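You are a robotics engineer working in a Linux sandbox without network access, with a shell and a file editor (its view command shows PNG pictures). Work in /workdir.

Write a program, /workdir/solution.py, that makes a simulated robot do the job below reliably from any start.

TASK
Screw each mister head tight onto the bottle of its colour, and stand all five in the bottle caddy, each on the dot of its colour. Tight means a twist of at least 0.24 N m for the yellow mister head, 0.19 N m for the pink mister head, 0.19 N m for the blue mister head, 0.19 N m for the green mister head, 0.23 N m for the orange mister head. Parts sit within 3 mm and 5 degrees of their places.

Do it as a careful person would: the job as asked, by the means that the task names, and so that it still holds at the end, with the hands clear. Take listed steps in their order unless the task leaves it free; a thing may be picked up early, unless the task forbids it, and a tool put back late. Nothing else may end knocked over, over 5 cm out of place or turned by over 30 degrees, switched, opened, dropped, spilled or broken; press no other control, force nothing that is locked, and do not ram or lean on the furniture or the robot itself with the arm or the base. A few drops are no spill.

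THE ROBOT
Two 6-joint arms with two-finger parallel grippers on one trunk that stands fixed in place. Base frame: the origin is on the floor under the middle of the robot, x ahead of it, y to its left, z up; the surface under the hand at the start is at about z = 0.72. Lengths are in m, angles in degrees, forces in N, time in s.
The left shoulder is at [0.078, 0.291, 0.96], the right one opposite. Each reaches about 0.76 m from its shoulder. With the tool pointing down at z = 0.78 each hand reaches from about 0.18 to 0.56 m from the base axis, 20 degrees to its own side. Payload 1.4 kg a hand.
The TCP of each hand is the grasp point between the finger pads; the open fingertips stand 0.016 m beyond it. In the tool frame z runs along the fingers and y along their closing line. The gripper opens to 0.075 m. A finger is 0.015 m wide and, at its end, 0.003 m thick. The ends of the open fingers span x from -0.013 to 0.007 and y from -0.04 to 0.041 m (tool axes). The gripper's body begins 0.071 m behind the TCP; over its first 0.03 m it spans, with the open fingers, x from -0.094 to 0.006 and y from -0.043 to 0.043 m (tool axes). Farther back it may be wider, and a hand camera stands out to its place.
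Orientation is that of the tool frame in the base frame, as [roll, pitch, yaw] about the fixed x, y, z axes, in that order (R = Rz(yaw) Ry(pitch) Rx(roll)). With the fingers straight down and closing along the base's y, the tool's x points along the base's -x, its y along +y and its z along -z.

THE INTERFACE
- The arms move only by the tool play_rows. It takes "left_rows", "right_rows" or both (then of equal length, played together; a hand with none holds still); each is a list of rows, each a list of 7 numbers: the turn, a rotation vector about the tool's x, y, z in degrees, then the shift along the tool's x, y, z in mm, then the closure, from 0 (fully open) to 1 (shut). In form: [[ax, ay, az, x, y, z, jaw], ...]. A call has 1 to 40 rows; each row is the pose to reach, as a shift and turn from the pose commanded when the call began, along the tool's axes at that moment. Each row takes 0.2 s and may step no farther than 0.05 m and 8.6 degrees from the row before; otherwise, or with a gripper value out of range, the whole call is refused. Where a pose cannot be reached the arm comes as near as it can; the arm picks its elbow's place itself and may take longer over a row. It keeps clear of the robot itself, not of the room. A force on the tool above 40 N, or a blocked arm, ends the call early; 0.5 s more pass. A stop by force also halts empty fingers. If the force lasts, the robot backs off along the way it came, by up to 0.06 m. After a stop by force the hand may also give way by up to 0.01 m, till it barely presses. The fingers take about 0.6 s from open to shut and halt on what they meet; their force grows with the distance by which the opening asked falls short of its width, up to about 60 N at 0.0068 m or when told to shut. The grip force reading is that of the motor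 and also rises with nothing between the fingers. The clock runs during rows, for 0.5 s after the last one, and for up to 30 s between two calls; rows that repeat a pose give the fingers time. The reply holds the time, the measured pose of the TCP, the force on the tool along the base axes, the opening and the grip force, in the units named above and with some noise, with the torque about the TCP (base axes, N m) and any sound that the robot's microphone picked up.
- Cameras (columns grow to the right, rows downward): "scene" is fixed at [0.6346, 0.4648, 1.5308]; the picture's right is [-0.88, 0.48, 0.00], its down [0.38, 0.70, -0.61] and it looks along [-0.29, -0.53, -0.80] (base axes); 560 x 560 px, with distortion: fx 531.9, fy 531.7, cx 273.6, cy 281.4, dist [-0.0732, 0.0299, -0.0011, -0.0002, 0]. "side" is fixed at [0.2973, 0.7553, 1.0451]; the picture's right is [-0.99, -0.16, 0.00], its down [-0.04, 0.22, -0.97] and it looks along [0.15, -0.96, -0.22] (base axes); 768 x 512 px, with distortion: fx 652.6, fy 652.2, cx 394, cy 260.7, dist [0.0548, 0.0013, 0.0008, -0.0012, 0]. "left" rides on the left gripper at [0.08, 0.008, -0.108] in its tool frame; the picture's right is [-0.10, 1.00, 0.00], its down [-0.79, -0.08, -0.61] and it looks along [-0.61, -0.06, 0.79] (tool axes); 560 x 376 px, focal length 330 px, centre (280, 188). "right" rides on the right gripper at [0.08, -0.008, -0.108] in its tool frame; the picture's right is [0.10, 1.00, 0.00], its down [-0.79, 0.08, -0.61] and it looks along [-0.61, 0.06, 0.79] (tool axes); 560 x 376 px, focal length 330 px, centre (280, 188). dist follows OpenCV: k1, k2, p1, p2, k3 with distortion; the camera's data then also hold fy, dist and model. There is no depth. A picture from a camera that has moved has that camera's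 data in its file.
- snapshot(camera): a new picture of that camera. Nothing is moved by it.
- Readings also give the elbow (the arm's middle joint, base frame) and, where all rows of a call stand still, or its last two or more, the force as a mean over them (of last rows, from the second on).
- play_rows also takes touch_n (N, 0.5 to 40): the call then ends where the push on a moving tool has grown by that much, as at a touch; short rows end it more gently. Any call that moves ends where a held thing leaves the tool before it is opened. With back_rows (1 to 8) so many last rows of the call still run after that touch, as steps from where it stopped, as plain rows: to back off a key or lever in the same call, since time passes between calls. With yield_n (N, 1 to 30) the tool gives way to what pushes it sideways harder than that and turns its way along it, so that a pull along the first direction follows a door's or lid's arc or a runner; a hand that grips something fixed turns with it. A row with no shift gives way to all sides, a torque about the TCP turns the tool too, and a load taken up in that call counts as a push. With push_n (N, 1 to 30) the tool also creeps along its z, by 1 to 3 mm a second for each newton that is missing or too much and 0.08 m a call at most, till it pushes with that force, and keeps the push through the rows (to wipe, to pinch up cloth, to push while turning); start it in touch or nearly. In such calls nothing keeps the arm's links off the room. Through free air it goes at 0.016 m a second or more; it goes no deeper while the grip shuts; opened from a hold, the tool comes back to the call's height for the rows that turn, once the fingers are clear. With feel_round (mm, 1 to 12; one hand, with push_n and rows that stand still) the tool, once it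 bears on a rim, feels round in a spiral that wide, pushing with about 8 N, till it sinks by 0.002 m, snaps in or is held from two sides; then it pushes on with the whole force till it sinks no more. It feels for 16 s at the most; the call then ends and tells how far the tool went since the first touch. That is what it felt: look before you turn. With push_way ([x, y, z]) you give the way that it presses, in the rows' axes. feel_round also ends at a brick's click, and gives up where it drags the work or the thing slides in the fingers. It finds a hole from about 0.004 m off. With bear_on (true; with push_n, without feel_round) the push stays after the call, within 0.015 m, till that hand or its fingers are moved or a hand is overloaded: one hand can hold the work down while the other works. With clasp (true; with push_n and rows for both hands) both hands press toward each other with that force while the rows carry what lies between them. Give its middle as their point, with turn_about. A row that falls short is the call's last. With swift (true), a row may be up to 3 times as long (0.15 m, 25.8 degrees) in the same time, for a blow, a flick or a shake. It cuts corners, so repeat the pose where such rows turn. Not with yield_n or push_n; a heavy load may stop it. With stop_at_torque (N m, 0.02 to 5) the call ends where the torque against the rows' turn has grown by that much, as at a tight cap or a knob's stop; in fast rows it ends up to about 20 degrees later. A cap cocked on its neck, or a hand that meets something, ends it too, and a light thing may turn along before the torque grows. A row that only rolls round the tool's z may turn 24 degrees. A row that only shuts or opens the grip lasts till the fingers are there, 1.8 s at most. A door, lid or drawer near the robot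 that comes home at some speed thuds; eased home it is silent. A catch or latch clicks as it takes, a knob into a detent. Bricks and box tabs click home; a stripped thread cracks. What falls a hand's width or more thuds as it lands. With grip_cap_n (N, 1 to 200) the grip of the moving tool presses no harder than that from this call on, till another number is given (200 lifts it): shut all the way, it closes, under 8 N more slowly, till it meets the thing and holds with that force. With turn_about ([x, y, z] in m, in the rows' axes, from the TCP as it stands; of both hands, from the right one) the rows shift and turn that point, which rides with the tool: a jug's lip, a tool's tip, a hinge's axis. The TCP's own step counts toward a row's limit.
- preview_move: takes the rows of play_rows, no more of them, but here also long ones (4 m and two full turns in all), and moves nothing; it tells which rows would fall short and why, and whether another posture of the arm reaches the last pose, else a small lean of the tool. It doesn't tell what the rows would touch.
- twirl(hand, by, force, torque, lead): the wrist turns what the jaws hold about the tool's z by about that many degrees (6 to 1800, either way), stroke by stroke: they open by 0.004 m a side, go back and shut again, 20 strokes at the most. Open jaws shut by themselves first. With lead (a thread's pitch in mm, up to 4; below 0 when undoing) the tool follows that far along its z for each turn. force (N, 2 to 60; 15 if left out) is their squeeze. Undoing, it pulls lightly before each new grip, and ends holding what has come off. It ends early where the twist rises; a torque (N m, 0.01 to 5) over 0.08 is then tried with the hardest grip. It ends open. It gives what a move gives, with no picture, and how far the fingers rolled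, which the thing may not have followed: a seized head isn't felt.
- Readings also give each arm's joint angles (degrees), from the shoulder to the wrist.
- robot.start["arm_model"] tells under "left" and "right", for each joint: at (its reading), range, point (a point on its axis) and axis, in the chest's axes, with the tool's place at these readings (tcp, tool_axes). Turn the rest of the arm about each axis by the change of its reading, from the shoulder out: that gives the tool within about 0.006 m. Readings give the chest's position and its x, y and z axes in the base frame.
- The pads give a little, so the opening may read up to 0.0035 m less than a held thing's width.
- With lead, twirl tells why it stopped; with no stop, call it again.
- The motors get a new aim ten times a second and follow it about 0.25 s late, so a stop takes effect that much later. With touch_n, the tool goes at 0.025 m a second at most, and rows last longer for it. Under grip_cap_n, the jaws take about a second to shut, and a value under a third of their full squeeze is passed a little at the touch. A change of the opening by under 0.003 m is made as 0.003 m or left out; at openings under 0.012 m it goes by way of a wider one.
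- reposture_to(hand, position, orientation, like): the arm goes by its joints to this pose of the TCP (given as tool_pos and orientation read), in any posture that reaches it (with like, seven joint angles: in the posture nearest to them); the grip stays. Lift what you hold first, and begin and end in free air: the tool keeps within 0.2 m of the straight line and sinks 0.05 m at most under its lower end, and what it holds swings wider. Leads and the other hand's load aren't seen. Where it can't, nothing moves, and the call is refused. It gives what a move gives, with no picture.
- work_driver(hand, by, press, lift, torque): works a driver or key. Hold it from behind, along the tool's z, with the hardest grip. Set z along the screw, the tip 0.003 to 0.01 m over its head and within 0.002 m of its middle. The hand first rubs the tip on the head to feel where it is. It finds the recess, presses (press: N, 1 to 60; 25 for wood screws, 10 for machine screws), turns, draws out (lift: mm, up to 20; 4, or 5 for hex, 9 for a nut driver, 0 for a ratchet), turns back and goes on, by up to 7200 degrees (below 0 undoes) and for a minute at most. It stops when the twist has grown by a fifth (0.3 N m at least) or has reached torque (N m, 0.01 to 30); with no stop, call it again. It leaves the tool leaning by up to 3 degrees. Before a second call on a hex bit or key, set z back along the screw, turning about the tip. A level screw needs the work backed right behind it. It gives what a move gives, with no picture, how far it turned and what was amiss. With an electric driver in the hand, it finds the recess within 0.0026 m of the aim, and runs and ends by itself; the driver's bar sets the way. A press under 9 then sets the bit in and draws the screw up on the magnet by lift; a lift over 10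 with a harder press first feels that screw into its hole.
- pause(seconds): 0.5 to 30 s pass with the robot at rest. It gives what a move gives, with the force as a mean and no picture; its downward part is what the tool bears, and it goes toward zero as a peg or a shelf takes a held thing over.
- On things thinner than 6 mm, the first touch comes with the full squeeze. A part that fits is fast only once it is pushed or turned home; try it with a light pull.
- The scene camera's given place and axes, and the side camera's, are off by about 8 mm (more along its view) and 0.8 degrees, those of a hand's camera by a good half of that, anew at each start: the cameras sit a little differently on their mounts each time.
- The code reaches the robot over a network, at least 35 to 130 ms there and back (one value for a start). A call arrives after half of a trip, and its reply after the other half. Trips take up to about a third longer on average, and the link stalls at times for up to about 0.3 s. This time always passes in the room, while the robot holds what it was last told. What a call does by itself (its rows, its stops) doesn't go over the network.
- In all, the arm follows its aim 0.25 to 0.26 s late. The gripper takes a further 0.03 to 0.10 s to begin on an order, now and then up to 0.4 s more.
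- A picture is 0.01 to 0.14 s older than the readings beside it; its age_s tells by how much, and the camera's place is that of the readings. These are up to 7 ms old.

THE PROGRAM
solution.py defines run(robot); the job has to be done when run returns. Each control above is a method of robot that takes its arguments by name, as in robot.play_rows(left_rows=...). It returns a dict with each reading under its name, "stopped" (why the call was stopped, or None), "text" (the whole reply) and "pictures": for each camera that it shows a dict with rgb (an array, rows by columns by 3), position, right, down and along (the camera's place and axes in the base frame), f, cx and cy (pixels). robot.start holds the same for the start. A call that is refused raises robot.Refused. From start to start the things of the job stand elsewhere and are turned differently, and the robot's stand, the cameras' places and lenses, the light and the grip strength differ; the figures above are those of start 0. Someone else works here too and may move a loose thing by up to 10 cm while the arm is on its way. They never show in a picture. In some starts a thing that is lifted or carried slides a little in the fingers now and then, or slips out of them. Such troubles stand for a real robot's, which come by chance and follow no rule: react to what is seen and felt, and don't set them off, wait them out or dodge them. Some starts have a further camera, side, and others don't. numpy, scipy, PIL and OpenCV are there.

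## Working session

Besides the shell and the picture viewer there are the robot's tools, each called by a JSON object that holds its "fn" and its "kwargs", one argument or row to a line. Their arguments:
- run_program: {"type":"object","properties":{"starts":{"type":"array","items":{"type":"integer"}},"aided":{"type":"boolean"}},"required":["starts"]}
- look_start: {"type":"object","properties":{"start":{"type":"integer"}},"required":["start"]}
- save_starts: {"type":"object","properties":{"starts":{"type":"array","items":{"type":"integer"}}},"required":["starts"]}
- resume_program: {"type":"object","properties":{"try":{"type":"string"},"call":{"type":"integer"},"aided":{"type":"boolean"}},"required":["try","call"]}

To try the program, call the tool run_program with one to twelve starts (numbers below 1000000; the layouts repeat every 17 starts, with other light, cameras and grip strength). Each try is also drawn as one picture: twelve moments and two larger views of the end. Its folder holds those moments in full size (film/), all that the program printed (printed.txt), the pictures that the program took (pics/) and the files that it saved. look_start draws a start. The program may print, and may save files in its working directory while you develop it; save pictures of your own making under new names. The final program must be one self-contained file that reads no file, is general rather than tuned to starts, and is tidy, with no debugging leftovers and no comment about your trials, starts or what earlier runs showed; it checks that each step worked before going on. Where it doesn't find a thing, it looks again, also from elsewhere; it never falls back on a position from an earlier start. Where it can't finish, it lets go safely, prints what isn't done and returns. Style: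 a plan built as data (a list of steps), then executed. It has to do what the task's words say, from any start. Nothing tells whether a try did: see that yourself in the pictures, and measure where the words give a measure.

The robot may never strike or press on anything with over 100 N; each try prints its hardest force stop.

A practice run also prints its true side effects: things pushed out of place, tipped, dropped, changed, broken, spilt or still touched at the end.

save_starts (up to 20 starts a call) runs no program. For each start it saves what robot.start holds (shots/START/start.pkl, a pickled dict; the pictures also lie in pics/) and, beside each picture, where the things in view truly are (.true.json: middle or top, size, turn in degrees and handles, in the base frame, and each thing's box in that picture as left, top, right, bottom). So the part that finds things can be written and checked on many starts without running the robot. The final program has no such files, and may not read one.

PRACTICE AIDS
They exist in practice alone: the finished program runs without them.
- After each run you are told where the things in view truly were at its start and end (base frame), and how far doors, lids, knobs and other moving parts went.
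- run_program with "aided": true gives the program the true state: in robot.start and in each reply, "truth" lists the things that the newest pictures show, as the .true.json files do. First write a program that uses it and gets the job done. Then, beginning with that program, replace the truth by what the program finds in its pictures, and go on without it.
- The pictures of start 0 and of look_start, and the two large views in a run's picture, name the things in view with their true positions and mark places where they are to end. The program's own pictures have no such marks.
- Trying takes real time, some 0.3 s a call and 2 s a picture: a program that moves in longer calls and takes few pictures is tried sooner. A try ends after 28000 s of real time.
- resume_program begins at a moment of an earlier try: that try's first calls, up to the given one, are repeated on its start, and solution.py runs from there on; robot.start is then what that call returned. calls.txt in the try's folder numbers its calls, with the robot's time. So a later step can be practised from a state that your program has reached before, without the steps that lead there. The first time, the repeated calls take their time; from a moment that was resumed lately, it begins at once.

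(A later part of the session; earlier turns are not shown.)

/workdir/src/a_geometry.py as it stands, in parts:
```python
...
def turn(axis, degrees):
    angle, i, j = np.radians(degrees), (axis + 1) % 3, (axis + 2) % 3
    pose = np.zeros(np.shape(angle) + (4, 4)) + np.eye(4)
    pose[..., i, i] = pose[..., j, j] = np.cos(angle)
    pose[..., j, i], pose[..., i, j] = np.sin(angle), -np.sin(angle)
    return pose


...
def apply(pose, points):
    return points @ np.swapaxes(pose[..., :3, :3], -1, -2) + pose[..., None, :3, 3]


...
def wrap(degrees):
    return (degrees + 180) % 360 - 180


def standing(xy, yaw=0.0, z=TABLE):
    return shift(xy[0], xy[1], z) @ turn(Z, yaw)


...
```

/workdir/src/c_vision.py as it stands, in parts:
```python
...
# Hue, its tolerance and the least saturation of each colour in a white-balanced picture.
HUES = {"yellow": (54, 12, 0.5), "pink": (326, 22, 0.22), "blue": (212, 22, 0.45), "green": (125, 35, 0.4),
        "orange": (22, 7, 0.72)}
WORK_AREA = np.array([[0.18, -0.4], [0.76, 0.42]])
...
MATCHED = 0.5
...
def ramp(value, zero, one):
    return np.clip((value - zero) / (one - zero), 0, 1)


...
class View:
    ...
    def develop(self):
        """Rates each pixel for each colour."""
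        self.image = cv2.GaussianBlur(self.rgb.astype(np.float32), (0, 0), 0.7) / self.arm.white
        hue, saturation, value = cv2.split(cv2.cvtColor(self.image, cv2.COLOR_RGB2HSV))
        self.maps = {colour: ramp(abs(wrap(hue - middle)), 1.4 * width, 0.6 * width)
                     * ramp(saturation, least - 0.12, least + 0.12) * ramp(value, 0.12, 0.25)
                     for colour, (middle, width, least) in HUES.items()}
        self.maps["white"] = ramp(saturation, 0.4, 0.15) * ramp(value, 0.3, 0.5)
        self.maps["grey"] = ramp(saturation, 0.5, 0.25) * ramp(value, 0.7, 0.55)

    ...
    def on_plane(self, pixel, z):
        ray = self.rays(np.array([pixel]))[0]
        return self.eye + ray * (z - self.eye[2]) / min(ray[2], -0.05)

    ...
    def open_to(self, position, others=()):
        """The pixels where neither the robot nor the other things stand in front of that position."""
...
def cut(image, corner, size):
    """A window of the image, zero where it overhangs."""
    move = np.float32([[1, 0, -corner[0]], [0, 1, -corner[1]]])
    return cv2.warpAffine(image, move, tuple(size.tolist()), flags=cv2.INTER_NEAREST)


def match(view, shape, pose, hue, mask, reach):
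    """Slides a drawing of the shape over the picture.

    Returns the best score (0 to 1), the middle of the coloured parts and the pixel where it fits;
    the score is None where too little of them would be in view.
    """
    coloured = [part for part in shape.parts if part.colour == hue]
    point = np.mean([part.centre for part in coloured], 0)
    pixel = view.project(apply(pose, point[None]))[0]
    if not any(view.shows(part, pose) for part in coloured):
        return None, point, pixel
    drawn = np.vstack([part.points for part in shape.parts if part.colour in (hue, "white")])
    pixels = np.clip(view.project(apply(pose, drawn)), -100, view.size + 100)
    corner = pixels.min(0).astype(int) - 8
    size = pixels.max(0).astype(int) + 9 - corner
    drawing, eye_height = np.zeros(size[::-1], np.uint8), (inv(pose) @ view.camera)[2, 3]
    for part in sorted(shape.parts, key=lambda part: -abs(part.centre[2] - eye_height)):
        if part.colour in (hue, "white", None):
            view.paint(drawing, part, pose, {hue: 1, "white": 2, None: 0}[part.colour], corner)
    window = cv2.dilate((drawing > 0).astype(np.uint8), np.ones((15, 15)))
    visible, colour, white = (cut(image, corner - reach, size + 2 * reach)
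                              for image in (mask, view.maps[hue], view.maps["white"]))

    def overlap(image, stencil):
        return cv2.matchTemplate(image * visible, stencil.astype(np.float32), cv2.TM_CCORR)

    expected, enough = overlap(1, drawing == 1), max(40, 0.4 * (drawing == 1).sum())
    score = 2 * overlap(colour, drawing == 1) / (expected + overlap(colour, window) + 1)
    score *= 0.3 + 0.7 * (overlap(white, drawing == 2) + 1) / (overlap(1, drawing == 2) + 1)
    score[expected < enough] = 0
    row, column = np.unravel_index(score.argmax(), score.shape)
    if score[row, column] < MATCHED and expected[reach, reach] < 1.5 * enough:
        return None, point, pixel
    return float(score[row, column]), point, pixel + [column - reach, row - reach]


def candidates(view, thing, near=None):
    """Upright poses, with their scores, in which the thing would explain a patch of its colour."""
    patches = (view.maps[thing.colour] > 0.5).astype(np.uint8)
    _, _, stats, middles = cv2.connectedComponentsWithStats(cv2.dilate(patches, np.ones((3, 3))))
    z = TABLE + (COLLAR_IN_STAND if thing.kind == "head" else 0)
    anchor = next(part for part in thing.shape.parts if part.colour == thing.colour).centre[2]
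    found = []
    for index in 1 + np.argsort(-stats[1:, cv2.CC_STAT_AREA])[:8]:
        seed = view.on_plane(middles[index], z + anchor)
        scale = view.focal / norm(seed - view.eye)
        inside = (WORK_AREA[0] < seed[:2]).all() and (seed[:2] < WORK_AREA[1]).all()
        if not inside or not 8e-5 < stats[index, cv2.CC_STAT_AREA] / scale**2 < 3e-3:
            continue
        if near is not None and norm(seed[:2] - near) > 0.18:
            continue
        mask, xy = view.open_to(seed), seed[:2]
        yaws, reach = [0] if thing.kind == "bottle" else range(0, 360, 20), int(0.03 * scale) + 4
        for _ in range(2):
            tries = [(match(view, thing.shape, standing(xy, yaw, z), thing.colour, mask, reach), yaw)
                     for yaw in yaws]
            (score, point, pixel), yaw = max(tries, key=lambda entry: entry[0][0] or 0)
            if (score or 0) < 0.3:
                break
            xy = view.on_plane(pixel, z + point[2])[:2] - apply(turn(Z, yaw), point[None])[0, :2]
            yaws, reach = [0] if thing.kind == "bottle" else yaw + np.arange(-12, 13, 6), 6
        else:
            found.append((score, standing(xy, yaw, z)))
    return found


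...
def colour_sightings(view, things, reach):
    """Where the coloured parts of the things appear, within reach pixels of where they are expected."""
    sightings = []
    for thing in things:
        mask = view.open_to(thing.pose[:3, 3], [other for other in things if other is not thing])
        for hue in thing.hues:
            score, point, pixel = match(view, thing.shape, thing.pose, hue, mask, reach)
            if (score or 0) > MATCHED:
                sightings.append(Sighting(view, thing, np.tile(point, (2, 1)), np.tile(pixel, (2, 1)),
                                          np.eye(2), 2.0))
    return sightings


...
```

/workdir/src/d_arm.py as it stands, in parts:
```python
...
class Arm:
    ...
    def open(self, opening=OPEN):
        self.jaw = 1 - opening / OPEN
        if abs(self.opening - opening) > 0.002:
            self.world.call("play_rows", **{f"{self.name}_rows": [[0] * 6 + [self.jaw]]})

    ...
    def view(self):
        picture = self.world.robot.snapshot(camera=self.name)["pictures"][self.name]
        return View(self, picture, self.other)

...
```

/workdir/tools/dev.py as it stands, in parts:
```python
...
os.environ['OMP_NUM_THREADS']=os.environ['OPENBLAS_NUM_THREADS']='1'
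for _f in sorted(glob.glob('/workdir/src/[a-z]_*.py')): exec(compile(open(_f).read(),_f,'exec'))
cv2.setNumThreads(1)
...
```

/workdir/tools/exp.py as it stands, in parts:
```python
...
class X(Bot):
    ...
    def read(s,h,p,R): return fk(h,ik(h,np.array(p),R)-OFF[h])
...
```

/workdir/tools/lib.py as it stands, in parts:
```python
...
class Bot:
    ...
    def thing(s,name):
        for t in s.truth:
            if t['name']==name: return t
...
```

View /workdir/out/a.png

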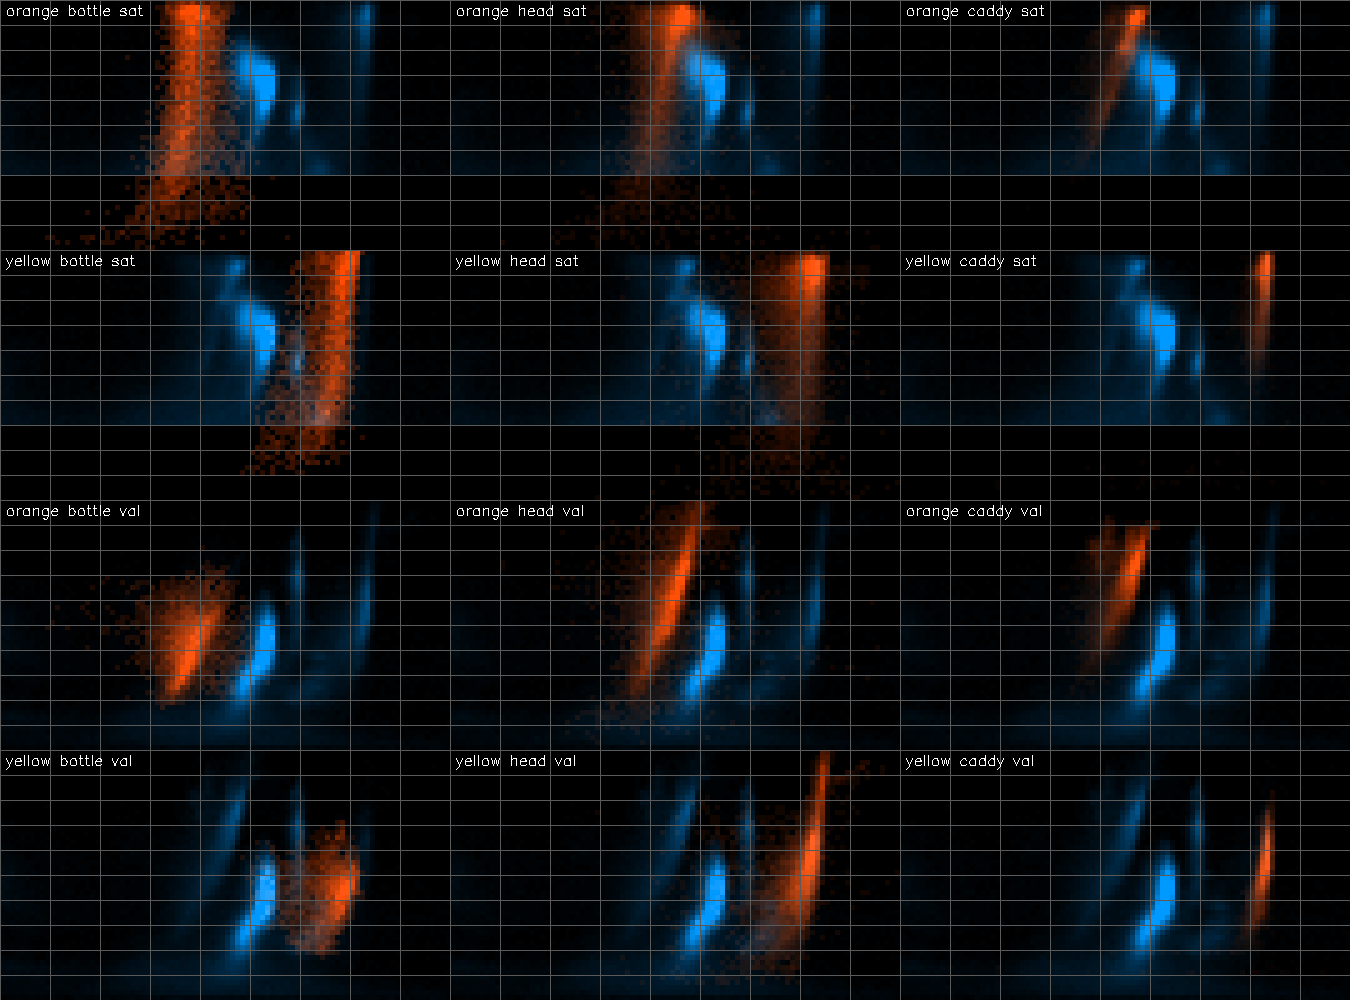

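```bash
cd /workdir; cat > tools/ed.py <<'E'
def sub(f,a,b):
    f=[x for x in __import__('glob').glob('/workdir/src/'+f+'_*.py')][0]
    s=open(f).read();assert s.count(a)==1,(f,a,s.count(a));open(f,'w').write(s.replace(a,b))
E
python - <<'E'
exec(open('/workdir/tools/ed.py').read())
sub('c','''HUES = {"yellow": (54, 12, 0.5), "pink": (326, 22, 0.22), "blue": (212, 22, 0.45), "green": (125, 35, 0.4),
        "orange": (22, 7, 0.72)}''','''HUES = {"yellow": (52, 10, 0.42), "pink": (329, 22, 0.22), "blue": (217, 22, 0.38), "green": (117, 35, 0.34),
        "orange": (18, 9, 0.45)}''')
sub('c','''        self.maps = {colour: ramp(abs(wrap(hue - middle)), 1.4 * width, 0.6 * width)''','''        hue -= 13 * (value - 0.6)    # shade makes the warm colours redder
        self.maps = {colour: ramp(abs(wrap(hue - middle)), 1.3 * width, 0.7 * width)''')
sub('c','''def match(view, shape, pose, hue, mask, reach):
    """Slides a drawing of the shape over the picture.
''','''def match(view, shape, pose, hue, mask, reach, grain=1):
    """Slides a drawing of the shape over the picture, by up to `reach` pixels in steps of `grain`.
''')
sub('c','''    window = cv2.dilate((drawing > 0).astype(np.uint8), np.ones((15, 15)))
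    visible, colour, white = (cut(image, corner - reach, size + 2 * reach)
                              for image in (mask, view.maps[hue], view.maps["white"]))

    def overlap(image, stencil):
        return cv2.matchTemplate(image * visible, stencil.astype(np.float32), cv2.TM_CCORR)

    expected, enough = overlap(1, drawing == 1), max(40, 0.4 * (drawing == 1).sum())
    score = 2 * overlap(colour, drawing == 1) / (expected + overlap(colour, window) + 1)
    score *= 0.3 + 0.7 * (overlap(white, drawing == 2) + 1) / (overlap(1, drawing == 2) + 1)
    score[expected < enough] = 0
    row, column = np.unravel_index(score.argmax(), score.shape)
    if score[row, column] < MATCHED and expected[reach, reach] < 1.5 * enough:
        return None, point, pixel
    return float(score[row, column]), point, pixel + [column - reach, row - reach]
''','''    window, steps = cv2.dilate((drawing > 0).astype(np.uint8), np.ones((15, 15))), reach // grain
    visible, colour, white = (cut(image, corner - steps * grain, size + 2 * steps * grain)[::grain, ::grain]
                              for image in (mask, view.maps[hue], view.maps["white"]))

    def overlap(image, stencil):
        return grain**2 * cv2.matchTemplate(image * visible, np.float32(stencil[::grain, ::grain]), cv2.TM_CCORR)

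    expected, enough = overlap(1, drawing == 1), max(40, 0.4 * (drawing == 1).sum())
    score = 2 * overlap(colour, drawing == 1) / (expected + overlap(colour, window) + 1)
    score *= 0.3 + 0.7 * (overlap(white, drawing == 2) + 1) / (overlap(1, drawing == 2) + 1)
    score[expected < enough] = 0
    row, column = np.unravel_index(score.argmax(), score.shape)
    if score[row, column] < MATCHED and expected[steps, steps] < 1.5 * enough:
        return None, point, pixel
    return float(score[row, column]), point, pixel + grain * np.array([column - steps, row - steps])
''')
sub('c','''        if near is not None and norm(seed[:2] - near) > 0.18:
            continue
        mask, xy = view.open_to(seed), seed[:2]
        yaws, reach = [0] if thing.kind == "bottle" else range(0, 360, 20), int(0.03 * scale) + 4
        for _ in range(2):
            tries = [(match(view, thing.shape, standing(xy, yaw, z), thing.colour, mask, reach), yaw)
                     for yaw in yaws]
            (score, point, pixel), yaw = max(tries, key=lambda entry: entry[0][0] or 0)
            if (score or 0) < 0.3:
                break
            xy = view.on_plane(pixel, z + point[2])[:2] - apply(turn(Z, yaw), point[None])[0, :2]
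            yaws, reach = [0] if thing.kind == "bottle" else yaw + np.arange(-12, 13, 6), 6
''','''        reach = int(0.03 * scale) + 4
        white = cut(view.maps["white"], middles[index] - reach, np.full(2, 2 * reach)).mean()
        if white < 0.12 or near is not None and norm(seed[:2] - near) > 0.18:
            continue
        mask, xy = view.open_to(seed), seed[:2]
        yaws = [0] if thing.kind == "bottle" else range(0, 360, 24)
        for grain in (1 + reach // 18, 1 + reach // 40):
            tries = [(match(view, thing.shape, standing(xy, yaw, z), thing.colour, mask, reach, grain), yaw)
                     for yaw in yaws]
            (score, point, pixel), yaw = max(tries, key=lambda entry: entry[0][0] or 0)
            if (score or 0) < 0.4:
                break
            xy = view.on_plane(pixel, z + point[2])[:2] - apply(turn(Z, yaw), point[None])[0, :2]
            yaws, reach = [0] if thing.kind == "bottle" else yaw + np.arange(-8, 9, 8), 6
''')
sub('c',"score, point, pixel = match(view, thing.shape, thing.pose, hue, mask, reach)","score, point, pixel = match(view, thing.shape, thing.pose, hue, mask, reach, 1 + reach // 20)")
E
(timeout 500 python tools/t2.py 012_start10{3,4,5,6,7} > out/1.txt 2>&1 &) ; timeout 500 python tools/t2.py 012_start1{08,09,10,11,12}; sleep 10; cat out/1.txt
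```

```text
012_start108 time 1.6 21.3 6.1 found 11 seen 11 first err [16, 31, 13, 25, 13, 16, 16, 28, 8, 15, 2]
    err [0.4 0.8 1.7 1.4 0.6 0.3 1.  1.3 1.2 0.2 0.7] mean [1.9 2.3] yaw [0, 0, 0, 0, 0, 0]
     left [  0.1   0.7  -0.3  -3.4   0.8   0.7  -0.5   0.3   5.   -0.1   0.2  -0.  -14.9   1.1  -1.3   0.1  -0.6  -0. ] [215. 207. 188.]
     right [-0.  -0.1  0.2  2.3 -0.2  1.1 -9.   0.6  8.  -0.5 -0.5  0.  12.3  0.1 -3.5 -0.5 -0.3 -0. ] [168. 165. 153.]
012_start109 time 0.9 22.0 7.2 found 11 seen 11 first err [21, 35, 32, 13, 15, 35, 6, 18, 24, 22, 19]
    err [0.1 1.8 3.6 2.  2.4 2.3 1.7 1.2 3.  1.3 1.8] mean [-3.7 -4.4] yaw [0, -1, 0, 0, 0, 0]
     left [ 0.3  0.6  0.3  1.  -0.4  2.5  0.8  2.  -4.7 -0.1  0.2 -0.1  4.4  0.4 -2.   0.2 -0.7 -0. ] [210. 207. 199.]
     right [ 0.3 -0.1  0.2  0.9  2.2 -2.4 -0.8  1.6  5.4  0.1 -0.3 -0.1 -1.6  0.4 -2.2 -0.4 -0.3  0. ] [204. 186. 168.]
012_start110 time 0.8 26.6 9.1 found 11 seen 11 first err [25, 31, 8, 7, 15, 24, 8, 10, 24, 22, 12]
    err [0.4 0.4 0.9 0.2 0.4 0.9 0.3 0.5 0.8 0.6 0.4] mean [-0.5  1.3] yaw [0, 0, 0, 0, 0, 0]
     left [-0.1  0.4  0.5  1.3  0.4 -2.9  3.1  0.5 -6.8 -0.2  0.1  0.   6.3 -0.5 -2.1  0.2 -0.8  0. ] [193. 179. 157.]
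     right [  0.1   0.2   0.1  -3.    0.1   4.1  -4.7   1.3   9.3   0.    0.6   0.  -11.4  -1.    0.7  -0.2  -0.3   0. ] [191. 181. 163.]
012_start111 time 1.1 24.9 9.2 found 11 seen 11 first err [9, 49, 10, 61, 12, 18, 22, 24, 12, 71, 8]
    err [0.3 1.5 2.3 1.6 1.7 1.9 1.5 1.4 2.1 1.7 1.5] mean [-2.5 -3. ] yaw [0, 0, 0, 0, 0, 0]
     left [-0.5  0.7  0.1  0.8 -3.2 -2.6  1.2 -5.  -3.  -0.  -0.1  0.2  2.3  2.2 -1.2  0.4 -0.8  0. ] [168. 159. 136.]
     right [-0.3  0.2  0.1  5.4  0.5 -0.6  2.9  3.4 -2.8 -0.2 -0.3 -0.1 16.9  0.1 -4.3 -0.2 -0.3 -0. ] [192. 170. 145.]
012_start112 time 1.4 24.3 5.5 found 11 seen 11 first err [15, 17, 13, 6, 8, 23, 19, 4, 11, 6, 19]
    err [0.2 1.4 2.6 1.5 0.7 1.3 1.7 1.6 1.8 0.7 1. ] mean [ 2.7 -1.3] yaw [0, 0, 0, 0, 0, 0]
     left [ 0.2  0.5  0.1 -2.4  0.4 -0.7  0.6  1.6  1.7  0.1 -0.3 -0.  -5.5 -0.9 -0.6  0.2 -0.4 -0. ] [176. 172. 158.]
     right [ 0.5  0.3  0.3 -0.9  2.2 -1.1  3.1  2.6 -9.1 -0.2 -0.1 -0.1 -0.5  2.4  1.2 -0.4 -0.5  0. ] [187. 183. 166.]
012_start103 time 1.5 20.6 9.8 found 11 seen 11 first err [39, 9, 6, 19, 32, 7, 37, 12, 8, 4, 9]
    err [0.8 0.2 1.5 0.8 0.3 0.3 0.1 0.3 1.9 0.  0.7] mean [-1.2  1.2] yaw [0, 0, 0, 0, 0, 0]
     left [ 0.4  0.7  0.2  3.3  1.7 -2.1 -2.5 -1.8  3.6 -0.3  0.5  0.1 11.7 -1.2 -3.4  0.4 -0.7 -0. ] [186. 192. 183.]
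     right [ 0.5  0.3  0.  -1.5  1.1 -0.5  3.5  1.3 -4.3 -0.5  0.1 -0.1 -7.8 -0.   0.6 -0.4 -0.5  0. ] [189. 178. 160.]
012_start104 time 1.2 18.1 6.7 found 11 seen 11 first err [12, 7, 10, 42, 15, 15, 8, 20, 12, 13, 5]
    err [0.4 0.7 0.9 0.1 0.1 1.  0.8 0.3 1.3 0.6 0.4] mean [-0.7  4.8] yaw [0, 0, 0, 0, 0, 0]
     left [-0.2  0.6  0.1 -0.2 -0.  -5.   0.5 -1.3 -1.3  0.2 -0.2  0.1 -2.5  1.1 -0.8  0.2 -0.7  0. ] [200. 194. 177.]
     right [-0.1 -0.1  0.1  0.2 -0.6  5.4 -2.2  2.9  4.4 -0.3 -0.6 -0.   2.6 -1.3 -0.7 -0.3 -0.1 -0. ] [176. 176. 173.]
012_start105 time 0.7 22.8 8.9 found 11 seen 11 first err [20, 27, 8, 18, 12, 9, 16, 10, 10, 3, 15]
    err [0.4 1.8 3.3 1.9 1.5 2.1 2.3 2.  3.  1.3 2. ] mean [ 2.5 -2.4] yaw [0, 0, 0, 0, 0, 0]
     left [ 0.3  0.3  0.1 -1.8  0.7  1.7 -7.2  1.   3.9 -0.1 -0.  -0.1 -3.7  1.2  1.   0.  -0.3 -0. ] [190. 192. 177.]
     right [ 0.2  0.4  0.1 -0.8  0.9 -2.5  2.1 -0.2 -5.9  0.   0.2 -0.  -2.7 -0.9 -1.6 -0.4 -0.8  0. ] [212. 199. 171.]
012_start106 time 1.0 20.5 6.3 found 11 seen 11 first err [19, 21, 9, 3, 8, 21, 14, 19, 14, 28, 9]
    err [0.5 1.2 1.3 0.6 0.6 1.4 0.5 1.6 1.7 0.9 1.1] mean [2.4 4.4] yaw [0, 0, 0, 0, 0, 0]
     left [  0.1   0.8  -0.2  -3.5   2.2   0.6   3.9  -1.9  -2.9  -0.    0.1   0.1 -14.1   2.4   0.7  -0.1  -0.7  -0. ] [172. 168. 159.]
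     right [-0.1  0.1  0.4 -0.6 -2.   2.7 -0.5  2.9  0.5  0.   0.3 -0.1  2.9 -2.9  0.  -0.3 -0.3 -0. ] [203. 199. 188.]
012_start107 time 1.7 29.8 8.2 found 11 seen 11 first err [10, 15, 9, 16, 11, 4, 22, 7, 25, 20, 12]
    err [0.1 2.  2.1 1.7 0.3 1.1 1.  2.1 1.5 1.1 0.6] mean [ 4.3 -2.5] yaw [0, 0, 0, 0, 0, 0]
     left [ 0.3  0.6  0.1 -1.1  0.7  2.2 -2.8  1.9 -0.3 -0.4  0.  -0.1  0.6 -0.3  0.6  0.2 -0.5 -0. ] [236. 222. 198.]
     right [  0.3  -0.   -0.3  -3.    1.4  -1.6   0.7  -0.7  -8.4  -0.1   0.1  -0.  -10.5  -0.1   0.9  -0.2  -0.    0. ] [219. 215. 198.]
```

```bash
cd /workdir; ls runs/011_start0 runs/009_start0; cat runs/011_start0/out.txt | grep -v '^  ' | cut -c1-260 | sed 's/  */ /g' | awk 'NR<4 || NR>8' | head -30; echo; cat runs/009_start0/out.txt | grep -v '^  ' | sed 's/  */ /g' | cut -c1-260
```

```text
runs/009_start0:
calls.txt
film
film.png
log.pkl
out.txt
pics
printed.txt
solution.py

runs/011_start0:
calls.txt
film
film.png
log.pkl
out.txt
pics
printed.txt
solution.py
1 open 102.8 | l [388.2 -55.3 969.6] q6 -60.2 F [0.77, -0.39, 0.61] M [-0.02 -0.01 0.04] w 0.0749 0.0 | r [ 342.3 -93.6 1027.1] q6 117.0 F [0.86, -0.16, -0.06] M [ 0.05 -0.02 0.02] w 0.0182 60.1
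6 back 108.2 | l [398. -45.3 958. ] q6 -62.1 F [-0.7, 0.4, 0.6] M [-0.03 -0. -0.03] w 0.0749 0.1 | r [ 342.1 -95.5 1027.2] q6 -13.9 F [-0.9, -0.8, -0.5] M [-0.01 0.02 -0. ] w 0.0182 59.8
8 grip 109.7 | l [399.9 -45.9 958.4] q6 -62.5 F [0.18, -0.26, 0.29] M [0.01 0.05 0. ] w 0.0531 60.2 | r [ 340.6 -95.8 1026.8] q6 -14.0 F [0.2, 0.24, -0.07] M [-0.02 0.09 -0.01] w 0.0182 59.9
14 turn 118.1 | l [387.5 -42.5 949.6] q6 -61.1 F [3.79, -2.7, 1.69] M [ 1.94 0.37 -0.43] w 0.0521 54.6 | r [ 335.2 -96.4 1021.6] q6 1.5 F [-3.73, 3.03, -1.59] M [ 0.05 0.18 -1.94] w 0.0185 60.4
15 turn 119.5 | l [386.3 -42.4 949. ] q6 -60.8 F [3.62, -3.07, 1.94] M [ 2.14 0.44 -0.49] w 0.0521 55.2 | r [ 334.7 -96.4 1021.3] q6 5.0 F [-4.34, 4.0, -1.65] M [ 0.11 0.24 -2.16] w 0.0195 60.4
16 turn 120.9 | l [384.9 -42.1 948.2] q6 -60.4 F [3.79, -3.35, 1.96] M [ 1.9 0.35 -0.56] w 0.0531 59.4 | r [ 333.6 -94.5 1021.7] q6 10.9 F [-3.71, 3.95, -1.65] M [ 0.05 0.08 -1.92] w 0.0201 61.0
17 turn 122.3 | l [385.9 -43.3 949.4] q6 -60.6 F [3.1, -2.47, 1.37] M [ 1.5 0.14 -0.45] w 0.0538 59.7 | r [ 333.9 -92.6 1024.1] q6 18.1 F [-3.92, 2.4, -1.66] M [-0.1 0.03 -1.42] w 0.0201 59.9
18 turn 123.7 | l [389.8 -43.8 951.5] q6 -61.3 F [2.18, -1.34, 0.38] M [ 0.7 0.01 -0.2 ] w 0.0528 58.7 | r [ 336.2 -90.4 1027.5] q6 26.5 F [-2.24, 1.35, 0.29] M [-0.15 0.06 -0.63] w 0.0201 60.5
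19 turn 125.1 | l [390.3 -43.8 951.7] q6 -61.5 F [2.71, -2.5, 0.56] M [ 1.09 0.16 -0.34] w 0.0521 54.1 | r [ 336.6 -91.1 1027.3] q6 29.4 F [-2.67, 3.18, -0.3] M [-0.14 0.08 -1.09] w 0.0198 60.2
20 turn 126.5 | l [388.9 -43.3 950.8] q6 -61.2 F [3.15, -2.18, 0.3] M [ 1.51 0.15 -0.33] w 0.0521 53.5 | r [ 335.6 -91.7 1026.4] q6 30.8 F [-3.05, 2.92, -0.15] M [-0.12 0.08 -1.52] w 0.0198 60.1
21 turn 127.8 | l [386.4 -43.1 949.4] q6 -60.7 F [3.43, -3.23, 0.9] M [ 1.8 0.34 -0.36] w 0.0521 53.3 | r [ 333.9 -92.9 1024.7] q6 33.3 F [-2.85, 4.25, -0.37] M [-0.01 0.16 -1.81] w 0.0198 60.0
22 turn 129.2 | l [384.8 -43.2 948.9] q6 -60.6 F [3.58, -3.71, 1.49] M [ 1.9 0.32 -0.48] w 0.0528 57.5 | r [ 332.4 -92.2 1024.9] q6 37.2 F [-2.69, 4.62, -0.68] M [-0.07 0.11 -1.89] w 0.0198 60.3
23 turn 130.6 | l [384.7 -43.3 949. ] q6 -60.7 F [3.03, -3.53, 0.5] M [ 1.68 0.23 -0.43] w 0.0535 59.6 | r [ 331.6 -90.6 1026.1] q6 43.1 F [-2.68, 4.3, -0.04] M [-0.13 0.17 -1.63] w 0.0198 59.4
24 turn 132.0 | l [385.9 -43.5 949.7] q6 -61.2 F [2.97, -2.13, 0.47] M [ 1.35 0.11 -0.42] w 0.0531 59.9 | r [ 331.9 -89.5 1027.8] q6 49.8 F [-2.37, 2.78, 0.54] M [-0.15 0.14 -1.28] w 0.0198 60.2
25 turn 133.4 | l [388.5 -44.1 951.5] q6 -61.5 F [2.38, -0.47, 0.29] M [ 0.94 -0.05 -0.16] w 0.0521 52.9 | r [ 334. -91.7 1026.8] q6 56.6 F [-1.44, 0.39, 0.4] M [-0.05 0.21 -0.94] w 0.0195 60.0
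26 turn 134.8 | l [387.7 -43.3 950.1] q6 -61.7 F [2.86, -1.1, -0.27] M [ 1.41 0.06 -0.18] w 0.0518 52.8 | r [ 333. -92.4 1025.1] q6 58.7 F [-1.52, 1.75, 0.82] M [-0.02 0.2 -1.35] w 0.0195 60.0
27 turn 136.2 | l [385.7 -42.8 948.9] q6 -61.3 F [3.28, -1.87, 0.21] M [ 1.74 0.21 -0.38] w 0.0521 52.8 | r [ 331.8 -92.8 1023.4] q6 60.8 F [-2.52, 2.5, -0.01] M [-0.04 0.12 -1.74] w 0.0195 60.1
28 turn 137.6 | l [383.2 -42. 947.3] q6 -61.2 F [3.63, -1.92, 0.85] M [ 2.09 0.25 -0.42] w 0.0521 54.5 | r [ 329.3 -91.8 1022.8] q6 64.0 F [-2.43, 2.15, -0.83] M [ 0.05 0.16 -2.1 ] w 0.0198 60.1
29 turn 139.0 | l [381.5 -41.8 946.5] q6 -61.1 F [3.39, -1.69, 1.22] M [ 2.14 0.3 -0.4 ] w 0.0521 54.7 | r [ 328.8 -91.6 1022.9] q6 68.2 F [-2.21, 1.89, -0.61] M [ 0.12 0.09 -2.13] w 0.0211 60.1
30 turn 140.3 | l [380.8 -41.9 946.3] q6 -61.2 F [3.25, -1.75, 1.46] M [ 2.15 0.23 -0.39] w 0.0521 54.7 | r [ 328.4 -91.7 1022.8] q6 72.8 F [-2.82, 1.79, -1.32] M [ 0.1 0.12 -2.19] w 0.0228 59.4
31 turn 141.8 | l [380.9 -41.7 946. ] q6 -61.0 F [2.62, -2.11, 0.65] M [ 1.83 0.3 -0.37] w 0.0531 59.0 | r [ 328.8 -90.7 1023.9] q6 79.9 F [-2.14, 2.98, -0.35] M [ 0.14 0.13 -1.8 ] w 0.0238 59.9
32 turn 143.2 | l [383.2 -42.6 947.8] q6 -61.3 F [2.33, -1.83, 0.36] M [ 1.45 0.12 -0.26] w 0.0535 60.2 | r [ 330. -89.6 1026.4] q6 87.2 F [-1.54, 2.19, 0.41] M [ 0.08 0.2 -1.36] w 0.0238 59.9
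33 turn 144.5 | l [383.7 -42.2 947.8] q6 -61.7 F [2.5, 0.13, 0.09] M [ 1.43 -0.09 -0.14] w 0.0531 58.6 | r [ 330.1 -89.9 1025.4] q6 92.4 F [-1.75, -1.03, 0.2] M [ 0.15 0.31 -1.41] w 0.0238 60.0
34 turn 145.9 | l [384.5 -42.1 947.5] q6 -62.1 F [2.61, -0.8, 0.86] M [ 1.5 0.09 -0.22] w 0.0515 59.4 | r [ 330.1 -90.4 1025.1] q6 97.4 F [-1.19, 0.74, -0.09] M [ 0.12 0.11 -1.48] w 0.0218 60.1
36 end 145.9 | l [384.5 -42.1 947.5] q6 -62.1 F [2.61, -0.8, 0.86] M [ 1.5 0.09 -0.22] w 0.0515 59.4 | r [ 330.1 -90.4 1025.1] q6 97.4 F [-1.19, 0.74, -0.09] M [ 0.12 0.11 -1.48] w 0.0218 60.1

2 lift 60.7 | l [331.8 293.8 981. ] q6 -13.4 F [0.0, 0.3, -0.5] M [ 0.01 -0. 0.01] w 0.0521 0.0 | r [254.7 6.5 940.9] q6 89.2 F [-1.3, -0.7, -0.8] M [-0.03 -0. -0.03] w 0.0182 60.1
7 air 67.0 | l [331.8 293.8 981. ] q6 -13.4 F [0.1, 0.1, 0.9] M [-0. -0.01 0.06] w 0.0521 0.0 | r [ 342.7 -94.3 1028.5] q6 -93.1 F [-0.3, -0.4, -0.9] M [-0.07 0.01 0.01] w 0.0182 60.4
12 pre 71.9 | l [ 379.2 14.5 1011. ] q6 -68.1 F [0.21, 0.59, -0.48] M [0.03 0. 0. ] w 0.0749 0.2 | r [ 342.7 -94.3 1028.5] q6 -93.1 F [-0.26, -0.41, -0.26] M [-0.03 -0.01 -0.01] w 0.0182 60.0
16 at 74.4 | l [388.1 -55.4 970.3] q6 -60.2 F [-0.2, -0.1, 0.5] M [ 0.02 0. -0.04] w 0.0749 0.1 | r [ 342.7 -94.3 1028.4] q6 -93.1 F [-0.7, -0.1, -0.7] M [-0.06 0.01 0.05] w 0.0182 59.9
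18 grip 76.0 | l [390.1 -55.5 971.1] q6 -60.2 F [-0.44, 0.77, -0.18] M [-0.02 -0.09 0.13] w 0.0558 36.1 | r [ 341.3 -93.6 1027.1] q6 -93.1 F [-0.48, -0.62, -0.55] M [-0.06 -0.11 0.01] w 0.0182 60.0
20 turn 77.5 | l [390.4 -55.1 970.6] q6 -60.5 F [2.2, -0.9, 0.9] M [0.02 0.09 0.07] w 0.0554 35.4 | r [ 342.4 -92.2 1027.2] q6 -55.0 F [-1.2, -1.3, -0.9] M [-0.14 0.06 -0.08] w 0.0182 60.3
22 turn 79.0 | l [390.2 -55.4 970.6] q6 -60.6 F [2.0, -0.8, 1.0] M [ 0.02 0.02 -0.06] w 0.0554 35.6 | r [ 343.4 -92.8 1027.8] q6 -19.0 F [-0.7, -0.4, -2.2] M [-0.04 -0.01 -0.02] w 0.0182 60.2
24 turn 80.5 | l [390.4 -55.9 971.1] q6 -60.7 F [1.4, 0.7, 0.1] M [ 0.03 -0.03 0.08] w 0.0554 36.0 | r [ 343.7 -93.7 1027.8] q6 16.3 F [-1.0, 0.5, -0.5] M [-0.02 0.02 -0.06] w 0.0182 59.9
26 turn 81.9 | l [390.3 -55.8 971. ] q6 -60.7 F [1.0, -0.9, -0.1] M [ 0.02 -0.03 0.14] w 0.0554 35.1 | r [ 343.7 -94. 1026.4] q6 52.5 F [1.1, 0.9, 1.0] M [ 0.1 0.1 -0.04] w 0.0182 60.4
28 turn 83.1 | l [386.5 -56.8 970.7] q6 -60.8 F [1.5, -1.0, 0.5] M [-0.01 0.02 -0.08] w 0.0554 35.6 | r [ 339.9 -93.9 1025.4] q6 59.4 F [-0.4, 0.6, -1.3] M [-0.01 -0.02 0.03] w 0.0182 60.2
```

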